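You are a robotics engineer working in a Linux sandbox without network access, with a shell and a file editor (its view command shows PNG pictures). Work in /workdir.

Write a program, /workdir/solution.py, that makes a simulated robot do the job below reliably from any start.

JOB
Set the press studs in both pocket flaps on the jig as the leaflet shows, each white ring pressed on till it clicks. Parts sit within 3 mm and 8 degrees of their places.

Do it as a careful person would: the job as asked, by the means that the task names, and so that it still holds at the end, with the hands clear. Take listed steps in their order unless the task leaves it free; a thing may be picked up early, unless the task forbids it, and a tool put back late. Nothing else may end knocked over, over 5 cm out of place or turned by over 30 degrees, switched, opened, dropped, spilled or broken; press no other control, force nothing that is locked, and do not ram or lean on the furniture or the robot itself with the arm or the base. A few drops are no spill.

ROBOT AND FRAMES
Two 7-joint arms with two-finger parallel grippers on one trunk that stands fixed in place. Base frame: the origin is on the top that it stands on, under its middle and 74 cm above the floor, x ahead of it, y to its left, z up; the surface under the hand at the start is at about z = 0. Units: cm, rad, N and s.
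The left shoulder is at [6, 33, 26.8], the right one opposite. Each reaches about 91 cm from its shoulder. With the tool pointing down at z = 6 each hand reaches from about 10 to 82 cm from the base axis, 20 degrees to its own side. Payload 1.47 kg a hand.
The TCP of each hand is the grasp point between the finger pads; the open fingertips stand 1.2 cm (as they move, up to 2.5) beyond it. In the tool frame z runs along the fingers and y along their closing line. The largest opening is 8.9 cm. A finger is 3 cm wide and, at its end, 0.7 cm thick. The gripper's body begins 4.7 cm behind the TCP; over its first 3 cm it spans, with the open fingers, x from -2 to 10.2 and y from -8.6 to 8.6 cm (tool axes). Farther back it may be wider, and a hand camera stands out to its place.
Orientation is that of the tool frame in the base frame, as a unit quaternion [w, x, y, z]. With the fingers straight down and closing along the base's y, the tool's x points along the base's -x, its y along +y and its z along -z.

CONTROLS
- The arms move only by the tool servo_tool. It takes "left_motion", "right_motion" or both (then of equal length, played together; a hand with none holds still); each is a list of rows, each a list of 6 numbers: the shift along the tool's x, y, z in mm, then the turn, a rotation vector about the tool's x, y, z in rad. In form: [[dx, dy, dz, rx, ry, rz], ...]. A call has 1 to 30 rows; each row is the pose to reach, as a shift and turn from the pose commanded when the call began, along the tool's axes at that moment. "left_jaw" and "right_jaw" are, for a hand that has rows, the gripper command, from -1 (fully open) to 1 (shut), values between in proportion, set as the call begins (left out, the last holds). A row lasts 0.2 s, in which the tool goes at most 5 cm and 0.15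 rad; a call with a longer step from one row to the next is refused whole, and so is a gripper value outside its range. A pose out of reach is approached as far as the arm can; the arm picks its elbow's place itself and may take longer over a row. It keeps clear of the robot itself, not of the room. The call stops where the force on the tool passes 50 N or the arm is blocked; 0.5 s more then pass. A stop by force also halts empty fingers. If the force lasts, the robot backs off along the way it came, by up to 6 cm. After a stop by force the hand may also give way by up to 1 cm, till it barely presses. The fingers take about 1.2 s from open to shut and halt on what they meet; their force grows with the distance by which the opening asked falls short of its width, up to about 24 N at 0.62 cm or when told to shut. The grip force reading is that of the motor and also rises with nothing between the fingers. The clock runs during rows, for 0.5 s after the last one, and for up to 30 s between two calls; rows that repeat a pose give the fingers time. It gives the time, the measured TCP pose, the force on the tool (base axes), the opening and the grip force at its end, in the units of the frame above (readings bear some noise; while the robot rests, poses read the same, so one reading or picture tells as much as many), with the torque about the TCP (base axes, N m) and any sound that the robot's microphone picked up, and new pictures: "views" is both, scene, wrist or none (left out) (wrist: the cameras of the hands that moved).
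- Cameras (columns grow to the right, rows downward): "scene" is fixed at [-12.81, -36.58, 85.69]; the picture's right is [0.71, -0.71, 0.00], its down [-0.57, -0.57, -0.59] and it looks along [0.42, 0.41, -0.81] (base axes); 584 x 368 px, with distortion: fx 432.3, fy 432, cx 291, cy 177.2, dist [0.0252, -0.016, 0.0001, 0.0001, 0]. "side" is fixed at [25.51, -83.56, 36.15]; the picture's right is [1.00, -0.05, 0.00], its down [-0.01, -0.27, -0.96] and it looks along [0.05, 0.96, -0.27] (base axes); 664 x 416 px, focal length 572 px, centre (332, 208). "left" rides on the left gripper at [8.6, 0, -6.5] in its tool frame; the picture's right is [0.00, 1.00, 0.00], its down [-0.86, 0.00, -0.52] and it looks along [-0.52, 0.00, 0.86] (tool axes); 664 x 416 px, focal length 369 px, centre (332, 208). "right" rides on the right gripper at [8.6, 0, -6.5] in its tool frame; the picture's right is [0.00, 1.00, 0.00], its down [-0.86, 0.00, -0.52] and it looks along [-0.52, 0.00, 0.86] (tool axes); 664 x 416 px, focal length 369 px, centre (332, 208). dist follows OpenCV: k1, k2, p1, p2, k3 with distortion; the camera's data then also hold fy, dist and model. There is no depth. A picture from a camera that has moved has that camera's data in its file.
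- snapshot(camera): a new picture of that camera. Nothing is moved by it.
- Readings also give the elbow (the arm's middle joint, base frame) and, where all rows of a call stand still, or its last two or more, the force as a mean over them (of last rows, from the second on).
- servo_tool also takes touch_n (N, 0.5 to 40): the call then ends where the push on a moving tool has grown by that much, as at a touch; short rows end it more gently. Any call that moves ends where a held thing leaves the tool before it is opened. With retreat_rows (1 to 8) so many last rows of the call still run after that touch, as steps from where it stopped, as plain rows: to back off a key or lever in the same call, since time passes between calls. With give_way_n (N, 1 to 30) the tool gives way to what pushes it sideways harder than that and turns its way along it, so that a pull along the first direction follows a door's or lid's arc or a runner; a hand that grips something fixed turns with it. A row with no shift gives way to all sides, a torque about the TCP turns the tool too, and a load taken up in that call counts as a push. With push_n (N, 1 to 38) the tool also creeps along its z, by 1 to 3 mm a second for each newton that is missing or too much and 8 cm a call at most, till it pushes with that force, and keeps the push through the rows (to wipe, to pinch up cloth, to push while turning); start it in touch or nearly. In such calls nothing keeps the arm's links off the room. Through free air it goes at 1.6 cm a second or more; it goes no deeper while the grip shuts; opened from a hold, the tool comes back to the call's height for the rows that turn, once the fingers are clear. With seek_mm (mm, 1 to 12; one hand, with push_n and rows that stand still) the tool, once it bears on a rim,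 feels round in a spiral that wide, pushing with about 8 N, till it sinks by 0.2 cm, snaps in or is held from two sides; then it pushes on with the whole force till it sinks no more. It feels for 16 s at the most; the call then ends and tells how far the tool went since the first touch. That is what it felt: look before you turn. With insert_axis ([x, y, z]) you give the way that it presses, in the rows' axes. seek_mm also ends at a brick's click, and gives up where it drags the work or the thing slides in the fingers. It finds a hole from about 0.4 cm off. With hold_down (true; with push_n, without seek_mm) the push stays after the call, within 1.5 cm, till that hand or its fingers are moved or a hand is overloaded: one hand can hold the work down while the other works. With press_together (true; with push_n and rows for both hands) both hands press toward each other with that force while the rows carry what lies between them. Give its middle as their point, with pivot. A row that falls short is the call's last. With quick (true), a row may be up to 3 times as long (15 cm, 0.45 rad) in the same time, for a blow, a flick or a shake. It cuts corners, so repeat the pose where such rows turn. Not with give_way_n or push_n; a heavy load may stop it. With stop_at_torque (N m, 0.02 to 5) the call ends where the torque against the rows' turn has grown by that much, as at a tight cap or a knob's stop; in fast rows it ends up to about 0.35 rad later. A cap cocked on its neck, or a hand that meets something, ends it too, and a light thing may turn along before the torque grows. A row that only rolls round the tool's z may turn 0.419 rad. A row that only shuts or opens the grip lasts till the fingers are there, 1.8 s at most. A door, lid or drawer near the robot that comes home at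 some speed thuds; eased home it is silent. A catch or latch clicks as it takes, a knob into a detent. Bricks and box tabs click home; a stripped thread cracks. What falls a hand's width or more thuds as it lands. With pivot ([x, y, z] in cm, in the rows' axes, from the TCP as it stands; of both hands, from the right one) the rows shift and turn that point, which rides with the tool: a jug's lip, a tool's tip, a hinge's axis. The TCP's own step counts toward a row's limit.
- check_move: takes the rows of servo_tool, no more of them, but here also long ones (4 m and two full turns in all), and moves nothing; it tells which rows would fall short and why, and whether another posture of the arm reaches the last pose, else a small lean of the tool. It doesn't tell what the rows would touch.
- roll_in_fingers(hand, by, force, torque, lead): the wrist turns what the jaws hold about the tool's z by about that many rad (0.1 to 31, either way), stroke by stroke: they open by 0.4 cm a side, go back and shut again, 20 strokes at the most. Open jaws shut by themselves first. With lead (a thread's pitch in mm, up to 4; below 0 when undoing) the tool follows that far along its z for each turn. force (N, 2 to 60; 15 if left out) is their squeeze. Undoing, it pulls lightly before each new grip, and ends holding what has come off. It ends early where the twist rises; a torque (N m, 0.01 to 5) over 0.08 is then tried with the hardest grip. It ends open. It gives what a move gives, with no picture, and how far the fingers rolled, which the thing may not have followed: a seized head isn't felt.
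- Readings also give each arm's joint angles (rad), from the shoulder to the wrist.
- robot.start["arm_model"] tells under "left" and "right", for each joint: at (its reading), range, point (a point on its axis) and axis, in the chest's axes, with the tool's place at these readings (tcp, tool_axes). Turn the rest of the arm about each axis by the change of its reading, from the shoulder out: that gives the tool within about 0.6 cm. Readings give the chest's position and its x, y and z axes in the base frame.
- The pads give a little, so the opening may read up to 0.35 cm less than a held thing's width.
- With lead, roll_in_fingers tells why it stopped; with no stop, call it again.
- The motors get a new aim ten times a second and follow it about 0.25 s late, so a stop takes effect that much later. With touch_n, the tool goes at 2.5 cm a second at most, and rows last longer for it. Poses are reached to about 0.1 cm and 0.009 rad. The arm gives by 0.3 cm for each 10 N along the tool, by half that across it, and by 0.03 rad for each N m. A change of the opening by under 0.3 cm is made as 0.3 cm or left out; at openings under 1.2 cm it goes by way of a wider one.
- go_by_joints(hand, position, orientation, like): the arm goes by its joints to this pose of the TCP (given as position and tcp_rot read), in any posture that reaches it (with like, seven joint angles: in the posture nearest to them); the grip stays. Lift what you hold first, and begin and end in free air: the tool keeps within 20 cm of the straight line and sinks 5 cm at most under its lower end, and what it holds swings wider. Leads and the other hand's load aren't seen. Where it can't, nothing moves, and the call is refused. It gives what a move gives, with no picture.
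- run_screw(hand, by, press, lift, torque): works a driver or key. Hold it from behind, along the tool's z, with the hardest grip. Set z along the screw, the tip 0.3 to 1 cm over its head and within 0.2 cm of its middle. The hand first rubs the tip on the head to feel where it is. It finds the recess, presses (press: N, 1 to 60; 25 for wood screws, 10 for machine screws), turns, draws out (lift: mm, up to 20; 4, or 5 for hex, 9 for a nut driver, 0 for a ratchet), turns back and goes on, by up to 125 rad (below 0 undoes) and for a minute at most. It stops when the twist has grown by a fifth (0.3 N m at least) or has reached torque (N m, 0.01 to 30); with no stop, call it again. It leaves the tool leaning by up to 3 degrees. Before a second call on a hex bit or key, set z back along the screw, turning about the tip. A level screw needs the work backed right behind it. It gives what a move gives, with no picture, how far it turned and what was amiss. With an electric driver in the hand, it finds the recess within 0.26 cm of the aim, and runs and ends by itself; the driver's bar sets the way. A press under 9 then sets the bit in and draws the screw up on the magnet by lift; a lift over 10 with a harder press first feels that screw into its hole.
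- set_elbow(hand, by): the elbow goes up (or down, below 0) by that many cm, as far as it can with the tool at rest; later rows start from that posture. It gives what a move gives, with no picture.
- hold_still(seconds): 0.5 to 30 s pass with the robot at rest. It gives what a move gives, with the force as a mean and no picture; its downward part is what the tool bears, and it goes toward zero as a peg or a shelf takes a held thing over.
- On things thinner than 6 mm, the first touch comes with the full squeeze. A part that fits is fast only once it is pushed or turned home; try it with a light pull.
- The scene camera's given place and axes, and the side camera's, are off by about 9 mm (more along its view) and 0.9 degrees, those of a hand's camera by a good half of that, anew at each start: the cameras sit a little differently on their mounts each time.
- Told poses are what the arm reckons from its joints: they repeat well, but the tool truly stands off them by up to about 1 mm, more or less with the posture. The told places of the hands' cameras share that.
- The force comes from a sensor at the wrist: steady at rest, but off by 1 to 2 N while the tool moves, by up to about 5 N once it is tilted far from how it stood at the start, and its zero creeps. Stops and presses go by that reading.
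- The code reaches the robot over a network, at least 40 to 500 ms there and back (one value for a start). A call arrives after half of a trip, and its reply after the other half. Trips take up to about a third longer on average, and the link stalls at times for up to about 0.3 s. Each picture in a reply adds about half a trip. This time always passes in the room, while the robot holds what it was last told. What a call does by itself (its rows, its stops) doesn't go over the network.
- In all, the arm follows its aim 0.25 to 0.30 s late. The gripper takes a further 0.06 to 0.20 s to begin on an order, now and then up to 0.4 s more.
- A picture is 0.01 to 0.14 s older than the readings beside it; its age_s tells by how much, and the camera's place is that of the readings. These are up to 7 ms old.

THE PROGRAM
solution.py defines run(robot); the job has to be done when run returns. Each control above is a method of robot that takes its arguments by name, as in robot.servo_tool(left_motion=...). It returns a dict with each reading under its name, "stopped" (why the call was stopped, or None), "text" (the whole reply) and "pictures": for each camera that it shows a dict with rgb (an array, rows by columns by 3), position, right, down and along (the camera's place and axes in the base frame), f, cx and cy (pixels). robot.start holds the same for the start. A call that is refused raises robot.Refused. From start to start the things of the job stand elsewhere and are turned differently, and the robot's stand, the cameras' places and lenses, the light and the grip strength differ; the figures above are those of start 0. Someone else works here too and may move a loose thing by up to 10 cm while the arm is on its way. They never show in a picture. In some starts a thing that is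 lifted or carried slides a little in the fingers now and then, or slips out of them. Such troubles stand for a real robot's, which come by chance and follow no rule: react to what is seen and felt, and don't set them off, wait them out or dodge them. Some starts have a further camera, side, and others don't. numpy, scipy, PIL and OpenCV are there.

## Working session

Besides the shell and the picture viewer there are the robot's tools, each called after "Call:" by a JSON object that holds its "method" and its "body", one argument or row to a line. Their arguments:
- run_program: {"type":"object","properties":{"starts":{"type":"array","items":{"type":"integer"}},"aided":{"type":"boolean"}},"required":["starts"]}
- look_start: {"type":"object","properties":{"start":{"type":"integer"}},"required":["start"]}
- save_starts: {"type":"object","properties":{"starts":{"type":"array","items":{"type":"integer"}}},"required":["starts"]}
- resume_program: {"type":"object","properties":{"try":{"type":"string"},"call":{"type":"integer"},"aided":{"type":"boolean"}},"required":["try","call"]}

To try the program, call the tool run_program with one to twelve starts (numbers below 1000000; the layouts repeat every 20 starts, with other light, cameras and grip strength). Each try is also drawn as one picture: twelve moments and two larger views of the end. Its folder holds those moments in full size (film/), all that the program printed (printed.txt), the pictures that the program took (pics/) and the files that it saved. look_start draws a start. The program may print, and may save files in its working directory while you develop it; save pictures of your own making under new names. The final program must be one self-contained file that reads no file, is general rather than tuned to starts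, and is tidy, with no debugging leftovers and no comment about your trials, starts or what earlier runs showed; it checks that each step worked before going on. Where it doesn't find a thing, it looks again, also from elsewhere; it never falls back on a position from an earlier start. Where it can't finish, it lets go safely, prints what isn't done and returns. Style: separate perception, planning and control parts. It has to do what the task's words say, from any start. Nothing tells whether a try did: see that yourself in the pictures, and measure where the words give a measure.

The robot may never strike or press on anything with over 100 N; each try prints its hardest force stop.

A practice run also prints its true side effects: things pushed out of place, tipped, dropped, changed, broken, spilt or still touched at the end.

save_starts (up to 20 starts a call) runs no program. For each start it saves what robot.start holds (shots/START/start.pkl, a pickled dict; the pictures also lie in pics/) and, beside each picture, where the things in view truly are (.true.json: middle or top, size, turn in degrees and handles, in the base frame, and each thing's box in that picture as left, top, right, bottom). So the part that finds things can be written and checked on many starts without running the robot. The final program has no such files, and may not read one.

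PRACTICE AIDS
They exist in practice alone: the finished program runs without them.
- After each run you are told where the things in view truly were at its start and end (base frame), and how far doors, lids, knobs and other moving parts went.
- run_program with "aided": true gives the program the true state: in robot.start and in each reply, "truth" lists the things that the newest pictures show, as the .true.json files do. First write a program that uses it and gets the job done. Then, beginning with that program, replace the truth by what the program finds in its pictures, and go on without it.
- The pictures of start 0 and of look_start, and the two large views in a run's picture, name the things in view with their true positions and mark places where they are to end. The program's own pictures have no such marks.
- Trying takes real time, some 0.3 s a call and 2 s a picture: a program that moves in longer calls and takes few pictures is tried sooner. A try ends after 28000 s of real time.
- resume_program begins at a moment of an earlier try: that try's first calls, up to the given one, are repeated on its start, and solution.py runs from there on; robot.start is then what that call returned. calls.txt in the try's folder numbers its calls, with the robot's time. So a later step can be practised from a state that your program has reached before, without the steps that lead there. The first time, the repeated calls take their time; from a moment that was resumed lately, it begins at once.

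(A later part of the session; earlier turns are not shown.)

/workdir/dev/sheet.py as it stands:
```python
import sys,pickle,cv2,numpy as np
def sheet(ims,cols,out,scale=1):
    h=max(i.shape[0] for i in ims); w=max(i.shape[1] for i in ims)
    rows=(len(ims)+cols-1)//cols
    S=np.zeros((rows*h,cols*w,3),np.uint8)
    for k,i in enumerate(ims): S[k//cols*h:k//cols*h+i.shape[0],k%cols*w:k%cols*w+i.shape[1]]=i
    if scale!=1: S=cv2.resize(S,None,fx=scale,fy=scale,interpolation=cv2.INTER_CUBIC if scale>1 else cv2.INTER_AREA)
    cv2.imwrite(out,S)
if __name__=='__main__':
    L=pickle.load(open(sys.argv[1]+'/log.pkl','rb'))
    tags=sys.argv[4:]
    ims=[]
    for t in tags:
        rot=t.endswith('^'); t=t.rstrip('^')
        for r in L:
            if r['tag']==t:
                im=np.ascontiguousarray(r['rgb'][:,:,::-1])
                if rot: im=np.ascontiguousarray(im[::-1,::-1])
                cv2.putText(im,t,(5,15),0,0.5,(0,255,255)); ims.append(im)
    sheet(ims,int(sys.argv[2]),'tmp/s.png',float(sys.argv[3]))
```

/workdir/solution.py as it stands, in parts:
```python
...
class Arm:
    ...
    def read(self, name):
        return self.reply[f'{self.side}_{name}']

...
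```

```bash
cd /workdir; cat src/f_job.py
```

```text
# ======================================================================================================
# The job
# ======================================================================================================

MOST_IDLE_ROUNDS = 10
MOST_REGRASPS = 5
TOUCH, BUMP, SNAG = 3.0, 5.0, 10.0
SPOT_HEIGHT = {'cap': 1.15, 'ring': 1.3, 'flap': 2.4}
LOOK_OPENING = {'cap': 1.6, 'ring': 3.0, 'flap': 7.2}
LOOK_HEIGHT = {'cap': 8.0, 'ring': 7.5, 'flap': 11.0}
SEAT_TOLERANCE = {'cap': (0.2, 0.3, 0.17), 'ring': (0.25, 0.12, 0.1), 'flap': (0.3, 0.35, 0.07)}
SEAT_SLACK = {'cap': (0.2, 0.2, 0.1, 0.1, 0.1, 0), 'ring': (0.2, 0.2, 0.3, 0.1, 0.1, 0),
              'flap': (0.2, 0.2, 0.3, 0.05, 0.05, 0.05)}
HELD_SLACK = {'cap': (0.05, 0.05, 0.4, 0, 0.03, 0), 'ring': (0.1, 0.05, 0.4, 0, 0.05, 0),
              'flap': (0.1, 0.5, 0.3, 0.1, 0.03, 0.03)}


class Slot:
    """A place on the jig that is to take a cap, a flap or a ring."""

    def __init__(self, kind, x, y):
        self.kind, self.row = kind, x
        self.done, self.pressed = False, False
        self.local = make_pose((x - FLAP_HOLES * (kind == 'flap'), y, SEAT_HEIGHT[kind]))
        side = '' if kind == 'flap' else ' left' if y > 0 else ' right'
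        self.name = f"the {'far' if x == max(DIE_ROWS) else 'near'}{side} {kind}"


class Job:
    def __init__(self, robot):
        self.arms = {side: Arm(robot, side) for side in SIDES}
        self.arm = self.arms['right']
        self.jig = None
        self.caps = [Slot('cap', *die) for die in DIES]
        self.flaps = [Slot('flap', x, 0) for x in sorted(DIE_ROWS)]
        self.rings = [Slot('ring', *die) for die in DIES]
        self.slots = self.caps + self.flaps + self.rings
        self.loose = []
        self.jig_views = []
        self.vain_poses = []
        self.held, self.grasp = None, None

    # --- The course of the job ---

    def do(self):
        """Looks at the jig and works on its first empty slot, round after round while that brings progress."""
        most_done, idle_rounds = 0, 0
        while idle_rounds < MOST_IDLE_ROUNDS:
            try:
                self.free_hand()
                self.inspect_jig()
                empty = [slot for slot in self.slots if not slot.done]
                if not empty:
                    return
                self.work_on(empty[0])
            except Setback as setback:
                print(f'Trying again: {setback}')
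            done = sum(slot.done for slot in self.slots)
            most_done, idle_rounds = max(done, most_done), 0 if done > most_done else idle_rounds + 1

    def work_on(self, slot):
        if slot.kind == 'cap' and self.under_flap(slot):
            self.fetch('flap')
            self.put_down()
        elif slot.kind == 'ring' and self.ring_on_prong(slot):
            self.press_with_fingertips(slot)
        else:
            self.fetch(slot.kind)
            {'cap': self.seat_cap, 'flap': self.lay_flap, 'ring': self.set_ring}[slot.kind](slot)

    def withdraw(self):
        """Empties the hand, where it is if there is no better place, and lifts it clear."""
        with suppress(Setback):
            self.free_hand()
        with suppress(Setback):
            if self.held is not None:
                self.arm.feel(shifted(self.arm.aim, (0, 0, -self.arm.aim[2, 3])), TOUCH, 0.3)
                self.let_go()
            self.arm.rise(SURVEY_HEIGHT)

    # --- Getting about ---

    def seat(self, slot):
        return self.jig @ slot.local

    def seated(self, *kinds):
        return [Body(slot.kind, self.seat(slot)) for slot in self.slots if slot.done and slot.kind in kinds]

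    def others(self, thing):
        """The loose things that were last spotted, but for this one."""
        same = nearest([other for other in self.loose if other.kind == thing.kind], thing.position, 4)
        return [other for other in self.loose if other is not same]

    def site(self, without=None):
        return Site(self.jig, (self.loose if without is None else self.others(without)) + self.seated(*SPOTTERS))

    def travel(self, goal, opening=None):
        """Goes to a pose at a safe height. A wide turn is made over the jig, where there is room for it."""
        arm = self.arm
        arm.rise(CARRY_HEIGHT)
        rolls = [tool_roll(arm.side, tool) for tool in (arm.aim, goal)]
        if self.jig is not None and abs(rolls[1] - rolls[0]) > 1:
            path = arc_path(arm.side, arm.aim, goal, rolls[0])
            site, points = self.site(), gripper_points(arm.opening)
            if any(site.clearance(apply(path(share), points)) < 0.8 for share in np.linspace(0.1, 0.9, 17)):
                hub = np.r_[self.jig[:2, 3], max(arm.aim[2, 3], goal[2, 3]) + 2]
                for roll in np.clip(rolls, -EASY_ROLL, EASY_ROLL):
                    arm.move(tool_pose(hub, yaw_for_roll(arm.side, hub, roll)))
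        arm.move(goal, opening)

    def straighten_at(self, goal):
        """Goes to a pose high over the jig, and there back into the upright posture if the arm has left it."""
        arm = self.arm
        arm.rise(CARRY_HEIGHT)
        if arm.reaches(goal):
            self.travel(goal, LOOK_OPENING['cap'])
        if arm.twisted or distance(arm.aim[:3, 3], goal[:3, 3]) > 1:
            arm.rise(goal[2, 3])
            arm.move_by_joints(goal)

    def use(self, side):
        """Makes that arm the working one, with the other out of its way."""
        if side == self.arm.side:
            return
        self.travel(view_pose(self.arm.side, self.jig[:3, 3], SIDES[self.arm.side], 0, 22))
        self.arm.move_by_joints(park_pose(self.arm.side))
        self.arm = self.arms[side]
        self.arm.move_by_joints(view_pose(side, self.jig[:3, 3], SIDES[side], 0, 22))
        self.view_jig()

    # --- Looking at the jig ---

    @property
    def jig_known(self):
        return any(arm.calibrated for arm in self.arms.values())

    def find_jig(self):
        self.arms['left'].move_by_joints(park_pose('left'))
        self.arm.move_by_joints(survey_pose('right', BENCH_STATIONS[0], 0))
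        for *place, yaw in BENCH_STATIONS:
            station = survey_pose(self.arm.side, place, yaw)
            if self.arm.reaches(station):
                self.travel(station, LOOK_OPENING['cap'])
                view = self.arm.look()
                pose = spot_jig(view)
                if pose is not None:
                    return refind('jig', pose, [view], JIG_SLACK).pose
        raise Setback('the jig was not found')

    def fit_jig(self, views, from_afar):
        """The jig as the views show it. The second arm's camera is first lined up with the jig as it is known."""
        mount = None if self.arm.calibrated else self.arm.mount
        held_still = self.jig_known and not self.arm.calibrated
        bodies = [Body('jig', self.jig)] + self.seated('flap')
        if from_afar:
            bodies = bodies if held_still else [Body(body.kind, body.pose, JIG_SLACK) for body in bodies]
            fit(bodies, views, (40, 32, 24, 16, 10), mount)
        bodies = [Body(body.kind, body.pose, JIG_SLACK) for body in bodies]
        fit(bodies, views, (7, 4, 3, 2), mount)
        return bodies[0]

    def view_jig(self):
        """Takes views of the jig and updates its pose. An arm's first views also calibrate its camera."""
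        arm = self.arm
        if self.jig is None:
            self.jig = self.find_jig()
        for plan in [INSPECTION_VIEWS] * arm.calibrated + [CALIBRATION_VIEWS]:
            tools = [view_pose(arm.side, self.jig[:3, 3], yaw_of(self.jig) + SIDES[arm.side] * turn, beyond, height)
                     for turn, beyond, height in plan]
            if effort(arm.side, tools[-1], arm.aim) < effort(arm.side, tools[0], arm.aim):
                tools.reverse()
            self.straighten_at(tools[0])
            views = []
            for tool in tools:
                self.travel(tool, LOOK_OPENING['cap'])
                views.append(arm.look())
            jig = self.fit_jig(views, plan is CALIBRATION_VIEWS)
            if jig.support > 0.65:
                self.jig, arm.calibrated = jig.pose, True
                return views
        if not arm.calibrated:
            arm.mount[:] = 0
        if not self.jig_known:
            self.jig = None
        raise Setback('the jig was not seen clearly')

    def sits(self, slot, views):
        seat = self.seat(slot)
        thing = refind(slot.kind, seat, views, SEAT_SLACK[slot.kind])
        miss = pose_step(seat, thing.pose)
        sizes = np.hypot(*miss[:2]), abs(miss[2]), np.linalg.norm(miss[3:])
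        coloured = slot.kind != 'cap' or np.mean([contrast(thing, view) for view in views]) > CAP_CONTRAST
        return coloured and thing.support > 0.55 and np.less(sizes, SEAT_TOLERANCE[slot.kind]).all()

    def prong(self, ring_slot, views):
        """The prong that stands through the flap there, or None."""
        cap = self.caps[self.rings.index(ring_slot)]
        prong = refind('prong', self.seat(cap), views, (0.15, 0.15, 0, 0, 0, 0), 5)
        return prong if prong.support > 0.5 and distance(prong.position, self.seat(cap)[:3, 3]) < 0.3 else None

    def inspect_jig(self):
        """Updates which slots are filled. A pressed ring counts if it clicked or sits fully down; it hides its cap."""
        views = self.view_jig()
        for ring in self.rings:
            ring.done = ring.done or (ring.pressed and self.sits(ring, views))
        for flap in self.flaps:
            studs = [(cap, ring) for cap, ring in zip(self.caps, self.rings) if cap.row == flap.row]
            flap.done = self.sits(flap, views) and (
                flap.done or all(ring.done or self.prong(ring, views) for _, ring in studs))
            for cap, ring in studs:
                cap.done = ring.done or flap.done or self.sits(cap, views)
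        self.jig_views = views

    def under_flap(self, slot):
        die = apply(self.seat(slot), circle(CAP_RADIUS, 0))
        return any((view.sample(view.channels['red'], view.project(die)) > FLAP_RED).mean() > 0.15
                   for view in self.jig_views)

    def ring_on_prong(self, slot):
        seat = self.seat(slot)
        ring = refind('ring', shifted(seat, (0, 0, 0.2)), self.jig_views, SEAT_SLACK['ring'], 8)
        miss = pose_step(seat, ring.pose)
        return ring.support > 0.7 and np.hypot(*miss[:2]) < 0.2 and miss[2] < 0.6 and tilt_of(ring.pose) < 0.25

    # --- Finding and taking loose things ---

    def screened(self, view, kind, z=None):
        """The view without the seated things of a kind; for a stud at a height, without what may hide it there."""
        bodies = self.seated(kind)
        if z is not None and kind != 'flap':
            bodies = [body for body in bodies if z < body.position[2] + 0.6]
            bodies += ([Body('jig', self.jig)] + self.seated('flap')) * int(z < DIE_TOP - 0.1)
        return view.hiding([solid for body in bodies for solid in body.solids], 3 if kind == 'flap' else 0)

    def is_seated(self, thing):
        return any(np.linalg.norm(thing.position - other.position) < 0.7 for other in self.seated(thing.kind))

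    def spot_loose(self, view):
        """The loose things in a view, each at the height of what it seems to lie on."""
        site, things = Site(self.jig, self.seated('flap', 'ring')), []
        for kind, spotter in SPOTTERS.items():
            for thing in spotter(self.screened(view, kind), SPOT_HEIGHT[kind]):
                pixel, grounds = view.project(thing.position), np.arange(4.7, -0.05, -0.1)
                points = np.array([view.at_height(pixel, z) for z in grounds + thing.underside])
                lying = points[np.argmax(grounds < site.height(points) + 0.05)]
                if kind != 'flap' or lying[2] > thing.position[2]:
                    thing.pose[:3, 3] = lying
                if site.may_hold(thing.position):
                    things.append(thing)
        return things

    def search(self, kind):
        """Yields loose things of a kind from one station after the other, the nearest to the jig first."""
        for x, y, yaw in JIG_STATIONS:
            station = survey_pose(self.arm.side, apply(self.jig, (x, y, 0)), yaw)
            if self.arm.reaches(station):
                self.travel(station, LOOK_OPENING['cap'])
                self.loose = self.spot_loose(self.arm.look())
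                yield from sorted((thing for thing in self.loose if thing.kind == kind), key=lambda thing: (
                    distance(thing.position, self.jig[:3, 3]) + 100 * overreach(self.arm.side, thing.position)))

    def look_closely(self, rough):
        """Measures a spotted thing from two directions, or from four if it is tilted or unclear; or None."""
        arm, kind, place = self.arm, rough.kind, rough.position
        views, spots, thing = [], [], None
        while len(views) < 4 and (thing is None or thing.support < 0.75 or not is_level(thing)):
            tools = plan_looks(self.site(), arm.side, arm.aim, place, LOOK_HEIGHT[kind], LOOK_OPENING[kind], views)
            tool = next((tool for tool in tools if arm.reaches(tool)), None)
            if tool is None and len(views) < 2:
                raise OutOfReach(f'the camera cannot get near a {kind}')
            if tool is None:
                break
            self.travel(tool, LOOK_OPENING[kind])
            view = arm.look()
            seen = SPOTTERS[kind](self.screened(view, kind), place[2])
            spots.append(nearest(seen, place, 6 if kind == 'flap' else 2.5) or rough)
            views.append(self.screened(view, kind, place[2]))
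            if len(views) > 1:
                thing = measure(spots, views) or measure(spots[-2:], views[-2:]) or thing
        return thing

    def fetch(self, kind):
        """Ends with a thing of that kind ready in the hand. One that is held amiss is put down and taken anew."""
        tried = []
        for rough in self.search(kind):
            if nearest(tried, rough.position, 1) is None:
                tried.append(rough)
                for _ in range(MOST_REGRASPS):
                    if not self.take(rough):
                        break
                    if is_ready(self.held) and not self.grasp.snatch:
                        return
                    rough = self.put_down()
        raise Setback(f'no {kind} could be taken')

    def take(self, rough):
        """Picks a spotted thing up with whichever arm can; tells whether it is in the hand."""
        for side in sides_for(rough.position):
            self.use(side)
            with suppress(OutOfReach):
                thing = self.look_closely(rough)
                return thing is not None and not self.is_seated(thing) and self.take_measured(thing)
        return False

    def untried(self, tool):
        """Whether the fingers have not been at about that pose in vain before."""
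        steps = [pose_step(tool, other) for other in self.vain_poses]
        return all(np.linalg.norm(step[:3]) > 0.5 or np.linalg.norm(step[3:]) > 0.25 for step in steps)

    def take_measured(self, thing):
        arm, site = self.arm, self.site(without=thing)
        grasps = [grasp for grasp in plan_grasps(site, arm.side, arm.aim, thing) if self.untried(grasp.tool)]
        for grasp in grasps:
            if arm.reaches(at_least(grasp.tool, self.above(thing)), grasp.tool):
                return self.pick(thing, grasp)
        if grasps:
            raise OutOfReach(f'the fingers cannot get to a {thing.kind}')
        if thing.kind != 'flap':
            self.drag(thing, site)
        return False

    def drag(self, stud, site):
        """Slides a stud that leaves the fingers no room toward open ground, where it has to be looked for anew."""
        arm = self.arm
        for opening, (start, *track) in plan_drags(site, arm.side, arm.aim, stud):
            if self.untried(start) and arm.reaches(at_least(start, CARRY_HEIGHT), start, *track):
                self.vain_poses.append(start)
                self.travel(at_least(start, CARRY_HEIGHT), opening)
                height = self.lower_to(start, 1.0, 0.4)
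                if height < 0.4:
                    for pose in track:
                        arm.feel(shifted(pose, (0, 0, height - 0.1)), SNAG, 0.3)
                raise Setback(f'a {stud.kind} had to be pulled free')

    def reach_down(self, tool):
        """Lowers the empty fingers to a pose; tells whether they got there."""
        return not self.arm.feel(tool, BUMP, 0.4) or self.arm.pose[2, 3] < tool[2, 3] + 0.2

    @staticmethod
    def above(thing):
        return max(CARRY_HEIGHT, thing.position[2] + 7)

    def pick(self, thing, grasp):
        """Takes a last look, then grips and lifts. Tells whether the thing was still there."""
        arm = self.arm
        self.travel(at_least(grasp.tool, self.above(thing)), grasp.opening)
        view = self.screened(arm.look(), thing.kind, thing.position[2])
        again = refind(thing.kind, thing.pose, [view], (0.1, 0.1, 0.03, 0, 0, 0))
        if again.support < 0.25:
            return False
        tool = shifted(grasp.tool, (again.position - thing.position) * [1, 1, 0])
        self.vain_poses.append(tool)
        if not self.reach_down(tool):
            raise Setback(f'the fingers met something beside the {thing.kind}')
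        arm.set_fingers(grasp.squeeze)
        self.held, self.grasp = Body(thing.kind, np.linalg.solve(arm.pose, again.pose)), grasp
        self.held.pose[1, 3] = 0
        if thing.kind != 'flap' and is_ready(self.held):
            self.held.pose = tool_pose(self.held.position, 0)
        self.loose = self.others(thing)
        self.check_hold()
        self.vain_poses.clear()
        arm.rise(self.above(thing))
        self.check_hold()
        return True

    def holding(self):
        return self.held is not None and self.grasp.holds(self.arm.opening)

    def check_hold(self):
        if not self.holding():
            raise Setback(f'the {self.held.kind} is not in the fingers')

    def let_go(self):
        self.arm.set_fingers(max(self.grasp.width, self.arm.opening) + 0.9)
        self.held = None
        self.arm.rise(CARRY_HEIGHT)

    def put_down(self):
        """Sets the held thing on a free place, a flap on free rails; returns it as it should lie there."""
        arm, kind, grip = self.arm, self.held.kind, self.held.pose
        if kind == 'flap':
            homes = [self.jig @ make_pose((x, y, 2.42)) for x, y in FLAP_RAILS]
            others = [thing for thing in self.loose if thing.kind == 'flap']
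            tools = [tool_for(home, grip) for home in homes if nearest(others, home[:3, 3], 10) is None]
        else:
            tools = plan_set_downs(self.site(), arm.side, arm.aim, self.held, self.grasp.width + 0.9)
        for tool in tools:
            if arm.reaches(at_least(tool, CARRY_HEIGHT), tool):
                self.travel(at_least(tool, CARRY_HEIGHT))
                arm.move(shifted(tool, (0, 0, 1)))
                arm.feel(tool, TOUCH)
                self.let_go()
                if abs(lean_of(tool)) > 0.4:
                    self.straighten_at(view_pose(arm.side, self.jig[:3, 3], yaw_of(tool), 0, 15))
                thing = Body(kind, level_pose(apply(tool, grip[:3, 3])))
                thing.pose[2, 3] = Site(self.jig).height(thing.position)[0] + thing.underside
                return thing
        raise Setback(f'there is no place to put the {kind} down')

    def free_hand(self):
        if self.holding():
            self.put_down()
        elif self.held is not None:
            self.let_go()

    # --- Putting things in their slots ---

    def carry_over(self, slot, yaw):
        """Brings the held thing over its slot and measures how it now sits in the fingers; returns that view."""
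        arm, seat = self.arm, self.seat(slot)
        tool = tool_pose(seat[:3, 3], yaw) @ make_pose(-self.held.pose[:3, 3])
        self.travel(at_least(tool, CARRY_HEIGHT))
        self.check_hold()
        view = arm.look()
        thing = refind(slot.kind, view.tool @ self.held.pose, [view], HELD_SLACK[slot.kind], 12)
        if thing.support < 0.4:
            raise Setback(f'the {slot.kind} is not seen in the fingers as it was taken')
        self.held.pose = np.linalg.solve(view.tool, thing.pose)
        return view

    def lower_to(self, tool, start, beyond):
        """Lowers from so far above that pose till a touch; returns how high above the pose the tool ends."""
        self.arm.move(shifted(tool, (0, 0, start)))
        self.arm.feel(shifted(tool, (0, 0, -beyond)), TOUCH)
        return self.arm.pose[2, 3] - tool[2, 3]

    def level_tool(self, position):
        """The tool, turned as it is, with the held thing at that position."""
        return tool_pose(position, yaw_of(self.arm.aim)) @ make_pose(-self.held.pose[:3, 3])

    def seat_cap(self, slot):
        seat = self.seat(slot)[:3, 3]
        self.carry_over(slot, easy_yaw(self.arm.side, seat, yaw_of(self.jig)))
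        self.lower_to(self.level_tool(seat), 0.8, 0.4)
        self.let_go()

    def lay_flap(self, slot):
        seat = self.seat(slot)
        self.carry_over(slot, yaw_of(tool_for(seat, self.held.pose)))
        self.lower_to(tool_for(seat, self.held.pose), 1.6, 0.1)
        self.let_go()

    def set_ring(self, slot):
        arm, seat = self.arm, self.seat(slot)[:3, 3]
        yaw = easy_yaw(arm.side, seat, yaw_of(arm.aim))
        for _ in range(3):
            view = self.carry_over(slot, yaw)
            prong = self.prong(slot, [view.hiding(Body('ring', view.tool @ self.held.pose).solids)])
            if prong is None:
                next(flap for flap in self.flaps if flap.row == slot.row).done = False
                raise Setback('the prong is not seen under the ring')
            tool = self.level_tool((*prong.position[:2], seat[2]))
            if self.lower_to(tool, 1.4, 0.2) < 0.6:
                slot.pressed, slot.done = True, arm.press(20, 30)
                self.let_go()
                return
        raise Setback('the ring does not go over the prong')

    def press_with_fingertips(self, slot):
        arm, top = self.arm, self.seat(slot)[:3, 3] + [0, 0, RING_HALF]
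        tool = pinch(top, easy_yaw(arm.side, top, yaw_of(arm.aim)), 0, 0, 0, 0)
        self.travel(at_least(tool, CARRY_HEIGHT), 0)
        self.lower_to(tool, 1.2, 0.3)
        slot.pressed, slot.done = True, arm.press(25, 36)
        arm.rise(CARRY_HEIGHT)


def run(robot):
    job = Job(robot)
    try:
        job.do()
    finally:
        job.withdraw()
    missing = [slot.name for slot in job.slots if not slot.done]
    print('Not done: ' + ', '.join(missing) if missing else 'All four press studs are set.')
```

```bash
cd /workdir; cat dev/build.sh; dev/build.sh final; wc -l solution.py; python -c "import ast;ast.parse(open('solution.py').read())"; grep -n "open(\|pickle\|trace\|truth" solution.py; awk 'length>120' solution.py | wc -l; cp solution.py bak/final_0415.py
```

```text
#!/bin/bash
# build.sh final | build.sh [caps flaps rings [seed]]  (numbers of injected drops)
cd /workdir; cat src/[a-f]_*.py > solution.py
[ "$1" != final ] && { cat dev/dbg.py; echo "_DROPS = dict(cap=${1:-0}, flap=${2:-0}, ring=${3:-0}); _SEED = ${4:-0}"; } >> solution.py
python3 -B -c "import solution" && wc -l solution.py
1544 solution.py
1544 solution.py
0
```

Call:
{"method": "run_program", "body": {
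  "starts": [100,101,102,103,104,105,106,107,108,109]
}}

```text
start 100: the program ran to its end; ended at 601 s after 332 calls; force stops 0; side effects: none; picture: runs/036_start100/film.png
truly, at the start (base frame, cm): sewn pocket flap middle [37.2, 14.5, 2.4], turned -87.0 degrees; sewn pocket flap middle [37.2, -23.5, 2.4], turned -93.0 degrees; stud cap middle [19.3, 22.8, 1.6], turned 38.0 degrees; stud cap middle [11.2, -12.9, 0.7], turned 34.0 degrees; stud cap middle [26.7, 17.0, 2.4], turned -90.0 degrees; stud cap middle [43.7, 13.9, 1.6], turned 101.0 degrees; stud ring middle [20.7, -20.0, 1.9], turned -90.0 degrees; stud ring middle [20.7, -26.0, 1.9], turned -90.0 degrees; stud ring middle [26.7, -20.0, 1.9], turned -90.0 degrees; stud ring middle [26.7, -26.0, 1.9], turned -90.0 degrees; stud jig middle [26.2, -4.5, 2.5], turned -90.0 degrees; press stud board middle [31.2, -4.5, 1.2], turned -90.0 degrees; press stud leaflet middle [58.9, -5.2, 13.3], turned -91.0 degrees
truly, at the end (base frame, cm): sewn pocket flap middle [22.3, -4.5, 3.8], turned -91.0 degrees; sewn pocket flap middle [30.7, -4.4, 3.8], turned -90.0 degrees; stud cap middle [21.0, -7.7, 4.0], turned 176.0 degrees; stud cap middle [21.1, -1.3, 4.0], turned 72.0 degrees; stud cap middle [29.5, -1.3, 4.0], turned -49.0 degrees; stud cap middle [29.5, -7.7, 4.0], turned 154.0 degrees; stud ring middle [21.1, -1.3, 4.3], turned -92.0 degrees; stud ring middle [21.0, -7.7, 4.3], turned -92.0 degrees; stud ring middle [29.5, -1.3, 4.3], turned -88.0 degrees; stud ring middle [29.5, -7.7, 4.3], turned -88.0 degrees; stud jig middle [26.2, -4.5, 2.5], turned -90.0 degrees; press stud board middle [31.2, -4.5, 1.2], turned -90.0 degrees; press stud leaflet middle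 [58.9, -5.2, 13.3], turned -91.0 degrees
All four press studs are set.

start 101: the program ran to its end; ended at 517 s after 308 calls; force stops 0; side effects: none; picture: runs/036_start101/film.png
truly, at the start (base frame, cm): sewn pocket flap middle [37.2, 14.5, 2.4], turned -87.0 degrees; sewn pocket flap middle [37.2, -23.5, 2.4], turned -93.0 degrees; stud cap middle [23.3, 14.8, 1.6], turned -80.0 degrees; stud cap middle [11.7, 8.9, 0.7], turned 110.0 degrees; stud cap middle [29.5, 12.4, 1.6], turned -6.0 degrees; stud cap middle [43.0, -5.5, 1.6], turned 173.0 degrees; stud ring middle [20.7, -20.0, 1.9], turned -90.0 degrees; stud ring middle [20.7, -26.0, 1.9], turned -90.0 degrees; stud ring middle [26.7, -20.0, 1.9], turned -90.0 degrees; stud ring middle [26.7, -26.0, 1.9], turned -90.0 degrees; press stud leaflet middle [58.7, -4.5, 13.3], turned -90.0 degrees; press stud board middle [31.2, -4.5, 1.2], turned -90.0 degrees; stud jig middle [26.2, -4.5, 2.5], turned -90.0 degrees
truly, at the end (base frame, cm): sewn pocket flap middle [22.1, -4.4, 3.8], turned -90.0 degrees; sewn pocket flap middle [30.7, -4.4, 3.8], turned -90.0 degrees; stud cap middle [21.0, -1.2, 4.0], turned -40.0 degrees; stud cap middle [21.0, -7.6, 4.0], turned -167.0 degrees; stud cap middle [29.4, -7.6, 4.0], turned 28.0 degrees; stud cap middle [29.4, -1.3, 4.0], turned -116.0 degrees; stud ring middle [29.4, -7.6, 4.3], turned -87.0 degrees; stud ring middle [21.0, -7.6, 4.3], turned -86.0 degrees; stud ring middle [29.4, -1.3, 4.3], turned -87.0 degrees; stud ring middle [21.0, -1.2, 4.3], turned -90.0 degrees; stud jig middle [26.2, -4.5, 2.5], turned -90.0 degrees; press stud board middle [31.2, -4.5, 1.2], turned -90.0 degrees; press stud leaflet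 middle [58.7, -4.5, 13.3], turned -90.0 degrees
All four press studs are set.

start 102: the program ran to its end; ended at 729 s after 448 calls; force stops 0; side effects: none; picture: runs/036_start102/film.png
truly, at the start (base frame, cm): sewn pocket flap middle [42.2, 19.5, 2.4], turned -87.0 degrees; sewn pocket flap middle [42.2, -18.5, 2.4], turned -93.0 degrees; stud cap middle [18.5, -0.7, 0.7], turned -18.0 degrees; stud cap middle [28.6, 27.6, 1.6], turned -31.0 degrees; stud cap middle [49.3, 17.0, 1.6], turned 178.0 degrees; stud cap middle [49.3, 10.3, 1.6], turned 168.0 degrees; stud ring middle [25.7, -15.0, 1.9], turned -90.0 degrees; stud ring middle [25.7, -21.0, 1.9], turned -90.0 degrees; stud ring middle [31.7, -15.0, 1.9], turned -90.0 degrees; stud ring middle [31.7, -21.0, 1.9], turned -90.0 degrees; press stud board middle [36.2, 0.5, 1.2], turned -90.0 degrees; stud jig middle [31.2, 0.5, 2.5], turned -90.0 degrees; press stud leaflet middle [63.5, 1.5, 13.3], turned -90.0 degrees
truly, at the end (base frame, cm): sewn pocket flap middle [27.2, 0.6, 3.8], turned -91.0 degrees; sewn pocket flap middle [35.6, 0.6, 3.8], turned -90.0 degrees; stud cap middle [26.0, -2.7, 4.0], turned 132.0 degrees; stud cap middle [26.1, 3.7, 4.0], turned 20.0 degrees; stud cap middle [34.4, -2.6, 4.0], turned -101.0 degrees; stud cap middle [34.4, 3.8, 4.0], turned -132.0 degrees; stud ring middle [34.4, -2.6, 4.3], turned -90.0 degrees; stud ring middle [26.0, -2.7, 4.3], turned -90.0 degrees; stud ring middle [34.4, 3.8, 4.3], turned -88.0 degrees; stud ring middle [26.1, 3.7, 4.3], turned -93.0 degrees; stud jig middle [31.2, 0.5, 2.5], turned -90.0 degrees; press stud board middle [36.2, 0.5, 1.2], turned -90.0 degrees; press stud leaflet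 middle [63.5, 1.5, 13.3], turned -90.0 degrees
Trying again: stopped in row 7 (right hand): the held thing left the tool; the commanded pose is now the measured one
Trying again: stopped in row 8 (right hand): the held thing left the tool; the commanded pose is now the measured one
Trying again: stopped in row 7 (right hand): the held thing left the tool; the commanded pose is now the measured one
Trying again: stopped in row 8 (right hand): the held thing left the tool; the commanded pose is now the measured one
Trying again: stopped in row 11 (right hand): the held thing left the tool; the commanded pose is now the measured one
All four press studs are set.

start 103: the program ran to its end; ended at 295 s after 201 calls; force stops 0; side effects: none; picture: runs/036_start103/film.png
truly, at the start (base frame, cm): sewn pocket flap middle [37.2, 14.5, 2.4], turned -87.0 degrees; sewn pocket flap middle [37.2, -23.5, 2.4], turned -93.0 degrees; stud cap middle [17.7, 16.0, 1.6], turned -172.0 degrees; stud cap middle [25.0, 17.5, 1.6], turned 23.0 degrees; stud cap middle [43.6, -6.1, 1.6], turned -19.0 degrees; stud cap middle [38.8, 1.9, 1.6], turned 1.0 degrees; stud ring middle [20.7, -20.0, 1.9], turned -90.0 degrees; stud ring middle [20.7, -26.0, 1.9], turned -90.0 degrees; stud ring middle [26.7, -20.0, 1.9], turned -90.0 degrees; stud ring middle [26.7, -26.0, 1.9], turned -90.0 degrees; press stud leaflet middle [59.1, -3.1, 13.3], turned -90.0 degrees; press stud board middle [31.2, -4.5, 1.2], turned -90.0 degrees; stud jig middle [26.2, -4.5, 2.5], turned -90.0 degrees
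truly, at the end (base frame, cm): sewn pocket flap middle [37.2, 14.5, 2.4], turned -87.0 degrees; sewn pocket flap middle [37.2, -23.5, 2.4], turned -93.0 degrees; stud cap middle [17.7, 16.0, 1.6], turned -172.0 degrees; stud cap middle [25.0, 17.5, 1.6], turned 23.0 degrees; stud cap middle [43.6, -6.1, 1.6], turned -19.0 degrees; stud cap middle [38.8, 1.9, 1.6], turned 1.0 degrees; stud ring middle [20.7, -20.0, 1.9], turned -90.0 degrees; stud ring middle [20.7, -26.0, 1.9], turned -90.0 degrees; stud ring middle [26.7, -20.0, 1.9], turned -90.0 degrees; stud ring middle [26.7, -26.0, 1.9], turned -90.0 degrees; stud jig middle [26.2, -4.5, 2.5], turned -90.0 degrees; press stud board middle [31.2, -4.5, 1.2], turned -90.0 degrees; press stud leaflet middle [59.1, -3.1, 13.3], turned -90.0 degrees
Trying again: the jig was not found
Trying again: the jig was not found
Trying again: the jig was not found
Trying again: the jig was not found
Trying again: the jig was not found
Trying again: the jig was not found
Trying again: the jig was not found
Trying again: the jig was not found
Trying again: the jig was not found
Trying again: the jig was not found
Not done: the far left cap, the far right cap, the near left cap, the near right cap, the near flap, the far flap, the far left ring, the far right ring, the near left ring, the near right ring

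start 104: the program ran to its end; ended at 531 s after 357 calls; force stops 0; side effects: none; picture: runs/036_start104/film.png
truly, at the start (base frame, cm): sewn pocket flap middle [42.2, 14.5, 2.4], turned -87.0 degrees; sewn pocket flap middle [42.2, -23.5, 2.4], turned -93.0 degrees; stud cap middle [25.4, 23.8, 1.6], turned -54.0 degrees; stud cap middle [19.3, 17.8, 1.0], turned 156.0 degrees; stud cap middle [50.7, 14.2, 1.6], turned 30.0 degrees; stud cap middle [32.5, 15.8, 2.0], turned 32.0 degrees; stud ring middle [25.7, -20.0, 1.9], turned -90.0 degrees; stud ring middle [25.7, -26.0, 1.9], turned -90.0 degrees; stud ring middle [31.7, -20.0, 1.9], turned -90.0 degrees; stud ring middle [31.7, -26.0, 1.9], turned -90.0 degrees; press stud board middle [36.2, -4.5, 1.2], turned -90.0 degrees; stud jig middle [31.2, -4.5, 2.5], turned -90.0 degrees; press stud leaflet middle [63.7, -3.7, 13.3], turned -91.0 degrees
truly, at the end (base frame, cm): sewn pocket flap middle [35.7, -4.5, 3.8], turned -90.0 degrees; sewn pocket flap middle [27.2, -4.5, 3.8], turned -90.0 degrees; stud cap middle [26.1, -7.7, 4.0], turned -16.0 degrees; stud cap middle [26.1, -1.3, 4.0], turned 1.0 degrees; stud cap middle [34.5, -7.7, 4.0], turned 69.0 degrees; stud cap middle [34.5, -1.3, 4.0], turned 116.0 degrees; stud ring middle [34.5, -7.7, 4.3], turned -87.0 degrees; stud ring middle [26.1, -7.7, 4.3], turned -90.0 degrees; stud ring middle [34.5, -1.3, 4.3], turned -94.0 degrees; stud ring middle [26.1, -1.3, 4.3], turned -90.0 degrees; stud jig middle [31.2, -4.5, 2.5], turned -90.0 degrees; press stud board middle [36.2, -4.5, 1.2], turned -90.0 degrees; press stud leaflet middle [63.7, -3.7, 13.3], turned -91.0 degrees
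All four press studs are set.

start 105: the program ran to its end; ended at 486 s after 340 calls; force stops 0; side effects: none; picture: runs/036_start105/film.png
truly, at the start (base frame, cm): sewn pocket flap middle [42.2, 9.5, 2.4], turned -87.0 degrees; sewn pocket flap middle [42.2, -28.5, 2.4], turned -93.0 degrees; stud cap middle [16.5, 13.7, 0.7], turned 118.0 degrees; stud cap middle [21.3, -25.9, 1.6], turned 101.0 degrees; stud cap middle [49.1, 1.1, 1.6], turned 167.0 degrees; stud cap middle [46.3, -15.8, 1.6], turned 68.0 degrees; stud ring middle [25.7, -25.0, 1.9], turned -90.0 degrees; stud ring middle [25.7, -31.0, 1.9], turned -90.0 degrees; stud ring middle [31.7, -25.0, 1.9], turned -90.0 degrees; stud ring middle [31.7, -31.0, 1.9], turned -90.0 degrees; press stud leaflet middle [63.8, -8.7, 13.3], turned -89.0 degrees; press stud board middle [36.2, -9.5, 1.2], turned -90.0 degrees; stud jig middle [31.2, -9.5, 2.5], turned -90.0 degrees
truly, at the end (base frame, cm): sewn pocket flap middle [35.7, -9.4, 3.8], turned -90.0 degrees; sewn pocket flap middle [27.3, -9.5, 3.8], turned -90.0 degrees; stud cap middle [26.0, -12.7, 4.0], turned 140.0 degrees; stud cap middle [34.5, -12.7, 4.0], turned -79.0 degrees; stud cap middle [34.5, -6.3, 4.0], turned -147.0 degrees; stud cap middle [26.0, -6.3, 4.0], turned 152.0 degrees; stud ring middle [34.5, -12.7, 4.3], turned -93.0 degrees; stud ring middle [26.0, -12.7, 4.3], turned -90.0 degrees; stud ring middle [34.5, -6.3, 4.3], turned -90.0 degrees; stud ring middle [26.0, -6.3, 4.3], turned -88.0 degrees; stud jig middle [31.2, -9.5, 2.5], turned -90.0 degrees; press stud board middle [36.2, -9.5, 1.2], turned -90.0 degrees; press stud leaflet middle [63.8, -8.7, 13.3], turned -89.0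 degrees
Trying again: stopped in row 8 (right hand): the held thing left the tool; the commanded pose is now the measured one
All four press studs are set.

start 106: the program ran to its end; ended at 592 s after 341 calls; force stops 0; side effects: none; picture: runs/036_start106/film.png
truly, at the start (base frame, cm): sewn pocket flap middle [37.2, 19.5, 2.4], turned -87.0 degrees; sewn pocket flap middle [37.2, -18.5, 2.4], turned -93.0 degrees; stud cap middle [17.1, 21.7, 1.6], turned 28.0 degrees; stud cap middle [13.4, 5.0, 0.7], turned 40.0 degrees; stud cap middle [28.6, 20.8, 1.6], turned 140.0 degrees; stud cap middle [44.8, 6.1, 1.6], turned 151.0 degrees; stud ring middle [20.7, -15.0, 1.9], turned -90.0 degrees; stud ring middle [20.7, -21.0, 1.9], turned -90.0 degrees; stud ring middle [26.7, -15.0, 1.9], turned -90.0 degrees; stud ring middle [26.7, -21.0, 1.9], turned -90.0 degrees; press stud leaflet middle [58.6, -0.2, 13.3], turned -90.0 degrees; press stud board middle [31.2, 0.5, 1.2], turned -90.0 degrees; stud jig middle [26.2, 0.5, 2.5], turned -90.0 degrees
truly, at the end (base frame, cm): sewn pocket flap middle [22.2, 0.5, 3.8], turned -89.0 degrees; sewn pocket flap middle [30.6, 0.6, 3.8], turned -90.0 degrees; stud cap middle [21.0, -2.6, 4.0], turned -96.0 degrees; stud cap middle [21.0, 3.7, 4.0], turned 179.0 degrees; stud cap middle [29.4, -2.7, 4.0], turned 178.0 degrees; stud cap middle [29.4, 3.7, 4.0], turned -149.0 degrees; stud ring middle [29.4, -2.7, 4.3], turned -90.0 degrees; stud ring middle [21.0, -2.6, 4.3], turned -90.0 degrees; stud ring middle [29.4, 3.7, 4.3], turned -88.0 degrees; stud ring middle [21.0, 3.7, 4.3], turned -90.0 degrees; stud jig middle [26.2, 0.5, 2.5], turned -90.0 degrees; press stud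 board middle [31.2, 0.5, 1.2], turned -90.0 degrees; press stud leaflet middle [58.6, -0.2, 13.3], turned -90.0 degrees
Trying again: stopped in row 7 (right hand): the held thing left the tool; the commanded pose is now the measured one
All four press studs are set.

start 107: the program ran to its end; ended at 524 s after 323 calls; force stops 0; side effects: none; picture: runs/036_start107/film.png
truly, at the start (base frame, cm): sewn pocket flap middle [42.2, 19.5, 2.4], turned -87.0 degrees; sewn pocket flap middle [42.2, -18.5, 2.4], turned -93.0 degrees; stud cap middle [16.1, 10.9, 0.7], turned 63.0 degrees; stud cap middle [31.1, 24.2, 1.6], turned -145.0 degrees; stud cap middle [43.3, 9.8, 1.6], turned -74.0 degrees; stud cap middle [32.1, 20.2, 1.9], turned -92.0 degrees; stud ring middle [25.7, -15.0, 1.9], turned -90.0 degrees; stud ring middle [25.7, -21.0, 1.9], turned -90.0 degrees; stud ring middle [31.7, -15.0, 1.9], turned -90.0 degrees; stud ring middle [31.7, -21.0, 1.9], turned -90.0 degrees; stud jig middle [31.2, 0.5, 2.5], turned -90.0 degrees; press stud board middle [36.2, 0.5, 1.2], turned -90.0 degrees; press stud leaflet middle [63.7, 0.5, 13.3], turned -90.0 degrees
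truly, at the end (base frame, cm): sewn pocket flap middle [27.2, 0.5, 3.8], turned -91.0 degrees; sewn pocket flap middle [35.7, 0.5, 3.8], turned -90.0 degrees; stud cap middle [26.0, -2.6, 4.0], turned 93.0 degrees; stud cap middle [26.0, 3.7, 4.0], turned 75.0 degrees; stud cap middle [34.5, 3.7, 4.0], turned -15.0 degrees; stud cap middle [34.4, -2.6, 4.0], turned 20.0 degrees; stud ring middle [34.4, -2.6, 4.3], turned -90.0 degrees; stud ring middle [26.0, -2.6, 4.3], turned -90.0 degrees; stud ring middle [34.5, 3.7, 4.3], turned -88.0 degrees; stud ring middle [26.0, 3.7, 4.3], turned -93.0 degrees; stud jig middle [31.2, 0.5, 2.5], turned -90.0 degrees; press stud board middle [36.2, 0.5, 1.2], turned -90.0 degrees; press stud leaflet middle [63.7, 0.5, 13.3], turned -90.0 degrees
All four press studs are set.

start 108: the program ran to its end; ended at 614 s after 368 calls; force stops 0; side effects: none; picture: runs/036_start108/film.png
truly, at the start (base frame, cm): sewn pocket flap middle [37.2, 9.5, 2.4], turned -87.0 degrees; sewn pocket flap middle [37.2, -28.5, 2.4], turned -93.0 degrees; stud cap middle [24.2, 10.3, 1.6], turned -81.0 degrees; stud cap middle [13.3, 14.8, 0.5], turned 174.0 degrees; stud cap middle [40.0, -0.7, 1.6], turned 66.0 degrees; stud cap middle [28.2, -20.8, 1.6], turned -39.0 degrees; stud ring middle [20.7, -25.0, 1.9], turned -90.0 degrees; stud ring middle [20.7, -31.0, 1.9], turned -90.0 degrees; stud ring middle [26.7, -25.0, 1.9], turned -90.0 degrees; stud ring middle [26.7, -31.0, 1.9], turned -90.0 degrees; press stud leaflet middle [59.0, -9.8, 13.3], turned -91.0 degrees; stud jig middle [26.2, -9.5, 2.5], turned -90.0 degrees; press stud board middle [31.2, -9.5, 1.2], turned -90.0 degrees
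truly, at the end (base frame, cm): sewn pocket flap middle [22.2, -9.4, 3.8], turned -90.0 degrees; sewn pocket flap middle [30.6, -9.4, 3.8], turned -89.0 degrees; stud cap middle [21.0, -6.2, 4.0], turned 109.0 degrees; stud cap middle [21.0, -12.6, 4.0], turned -147.0 degrees; stud cap middle [29.4, -12.6, 4.0], turned -92.0 degrees; stud cap middle [29.3, -6.3, 4.0], turned 36.0 degrees; stud ring middle [21.0, -6.2, 4.3], turned -93.0 degrees; stud ring middle [21.0, -12.6, 4.3], turned -93.0 degrees; stud ring middle [29.3, -6.3, 4.3], turned -89.0 degrees; stud ring middle [29.4, -12.6, 4.3], turned -87.0 degrees; stud jig middle [26.2, -9.5, 2.5], turned -90.0 degrees; press stud board middle [31.2, -9.5, 1.2], turned -90.0 degrees; press stud leaflet middle [59.0, -9.8, 13.3], turned -91.0 degrees
All four press studs are set.

start 109: the program ran to its end; ended at 1237 s after 660 calls; force stops 0; side effects: none; picture: runs/036_start109/film.png
truly, at the start (base frame, cm): sewn pocket flap middle [42.2, 9.5, 2.4], turned -87.0 degrees; sewn pocket flap middle [42.2, -28.5, 2.4], turned -93.0 degrees; stud cap middle [19.2, 16.7, 1.0], turned 154.0 degrees; stud cap middle [16.5, -15.0, 0.7], turned 130.0 degrees; stud cap middle [44.5, -2.3, 1.6], turned 98.0 degrees; stud cap middle [46.0, -17.8, 1.6], turned 83.0 degrees; stud ring middle [25.7, -25.0, 1.9], turned -90.0 degrees; stud ring middle [25.7, -31.0, 1.9], turned -90.0 degrees; stud ring middle [31.7, -25.0, 1.9], turned -90.0 degrees; stud ring middle [31.7, -31.0, 1.9], turned -90.0 degrees; stud jig middle [31.2, -9.5, 2.5], turned -90.0 degrees; press stud board middle [36.2, -9.5, 1.2], turned -90.0 degrees; press stud leaflet middle [63.6, -8.2, 13.3], turned -90.0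 degrees
truly, at the end (base frame, cm): sewn pocket flap middle [35.7, -9.5, 3.8], turned -90.0 degrees; sewn pocket flap middle [27.2, -9.5, 3.8], turned -90.0 degrees; stud cap middle [34.5, -12.6, 4.0], turned 161.0 degrees; stud cap middle [26.0, -6.3, 4.0], turned 122.0 degrees; stud cap middle [34.4, -6.3, 4.0], turned 158.0 degrees; stud cap middle [26.1, -12.7, 4.0], turned 163.0 degrees; stud ring middle [34.5, -12.6, 4.3], turned -93.0 degrees; stud ring middle [26.1, -12.7, 4.3], turned -92.0 degrees; stud ring middle [34.4, -6.3, 4.3], turned -90.0 degrees; stud ring middle [26.0, -6.3, 4.3], turned -88.0 degrees; stud jig middle [31.2, -9.5, 2.5], turned -90.0 degrees; press stud board middle [36.2, -9.5, 1.2], turned -90.0 degrees; press stud leaflet middle [63.6, -8.2, 13.3], turned -90.0 degrees
Trying again: the cap is not in the fingers
Trying again: the cap is not in the fingers
Trying again: the cap is not in the fingers
Trying again: the cap is not in the fingers
Trying again: the cap is not in the fingers
Trying again: the cap is not in the fingers
Trying again: the cap is not in the fingers
Trying again: the cap is not in the fingers
Trying again: the cap is not in the fingers
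All four press studs are set.
```

```bash
cd /workdir; ls runs/036_start103 runs/036_start103/pics | head -30; head -30 runs/036_start103/calls.txt | cut -c1-200; cat dev/lib.py; cat dev/v1.py
```

```text
runs/036_start103:
calls.txt
film
film.png
pics
printed.txt
solution.py

runs/036_start103/pics:
000_left.json
000_left.png
000_right.json
000_right.png
000_scene.json
000_scene.png
000_side.json
000_side.png
006_right.json
006_right.png
009_right.json
009_right.png
013_right.json
013_right.png
017_right.json
017_right.png
022_right.json
022_right.png
025_right.json
025_right.png
030_right.json
1 1.5 s go_by_joints
2 3.8 s go_by_joints
3 4.1 s check_move
4 6.4 s servo_tool
5 6.6 s snapshot
6 7.0 s check_move
7 9.5 s servo_tool
8 9.7 s snapshot
9 10.0 s check_move
10 13.6 s servo_tool
11 13.7 s snapshot
12 14.0 s check_move
13 19.0 s servo_tool
14 19.1 s snapshot
15 19.4 s check_move
16 23.4 s servo_tool
17 27.3 s servo_tool
18 27.5 s snapshot
19 27.9 s check_move
20 32.2 s servo_tool
21 32.3 s snapshot
22 33.4 s go_by_joints
23 35.6 s go_by_joints
24 35.8 s check_move
25 35.9 s snapshot
26 36.3 s check_move
27 38.7 s servo_tool
28 38.9 s snapshot
29 39.3 s check_move
30 42.9 s servo_tool
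import sys,pickle,time,glob
sys.path.insert(0,'/workdir/dev')
from sheet import sheet
for f in ('a_head','b_model','c_perception','d_planning'): exec(compile(open(f'/workdir/src/{f}.py').read(),f'/workdir/src/{f}.py','exec'))
np.set_printoptions(precision=3,suppress=True,linewidth=170)
def load(run): return pickle.load(open('/workdir/runs/'+run+'/log.pkl','rb'))
def mk(r,mount):
    v=View(r['picture'],mount,r['tool'],r['opening']); v.rec=r; return v
def draw(v,bodies,sc=2,at=None,h=150):
    im=cv2.resize(v.rec['picture']['rgb'][:,:,::-1],None,fx=sc,fy=sc,interpolation=cv2.INTER_CUBIC)
    for b in bodies:
        for o in SHAPES[b.kind]:
            for q in outline_points(v,b.pose,o,[])[1]: cv2.circle(im,(int(round((q[0]+.5)*sc-.5)),int(round((q[1]+.5)*sc-.5))),0 if sc<4 else 1,(0,255,0),-1)
    if at is not None:
        u,w=np.clip(((v.project(np.array(at,float))+.5)*sc).astype(int),0,[664*sc,416*sc]); im=cv2.copyMakeBorder(im,h,h,h,h,0)[w:w+2*h,u:u+2*h]
    return np.ascontiguousarray(im)
def label(im,t): cv2.putText(im,t,(4,14),0,0.5,(0,255,255),1); return im
DATA=['006_start8','006_start15']+['007_start%d'%s for s in (4,7,9,17,16,18,19,24,26)]
from lib import *
run=sys.argv[1]; L=load(run)['views']
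ims=[]
for i in map(int,sys.argv[2:]):
    v=mk(L[i],L[i]['mount']); ims.append(label(draw(v,[],1),'v%d'%i))
while len(ims)%2: ims.append(ims[-1]*0)
cv2.imwrite('/workdir/tmp/s.png',np.vstack([np.hstack(ims[k:k+2]) for k in range(0,len(ims),2)]))
```

```bash
cd /workdir; cat > dev/pics.py <<'E'
import sys,cv2,numpy as np,glob
run=sys.argv[1]; ims=[]
for n in sys.argv[2:]:
    f=glob.glob(f'/workdir/runs/{run}/pics/{n}*.png')[0]; im=cv2.resize(cv2.imread(f),(664,416)); cv2.putText(im,n,(4,14),0,0.5,(0,255,255),1); ims.append(im)
while len(ims)%2: ims.append(ims[-1]*0)
cv2.imwrite('/workdir/tmp/s.png',np.vstack([np.hstack(ims[k:k+2]) for k in range(0,len(ims),2)]))
E
python dev/pics.py 036_start103 006_r 009_r 013_r 017_r 022_r 025_r; cat runs/036_start103/pics/006_right.json; ls runs/036_start103/pics | head -40 | tr '\n' ' '
```

```text
{"position": [36.95, -5.0, 35.86], "right": [0.281, 0.9598, 0.0024], "down": [0.9596, -0.281, 0.0066], "along": [0.007, 0.0005, -1.0], "f": 368.7, "cx": 332.0, "cy": 208.0, "age_s": 0.109}000_left.json 000_left.png 000_right.json 000_right.png 000_scene.json 000_scene.png 000_side.json 000_side.png 006_right.json 006_right.png 009_right.json 009_right.png 013_right.json 013_right.png 017_right.json 017_right.png 022_right.json 022_right.png 025_right.json 025_right.png 030_right.json 030_right.png 034_right.json 034_right.png 037_right.json 037_right.png 041_right.json 041_right.png 046_right.json 046_right.png 049_right.json 049_right.png 054_right.json 054_right.png 058_right.json 058_right.png 061_right.json 061_right.png 065_right.json 065_right.png 
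```

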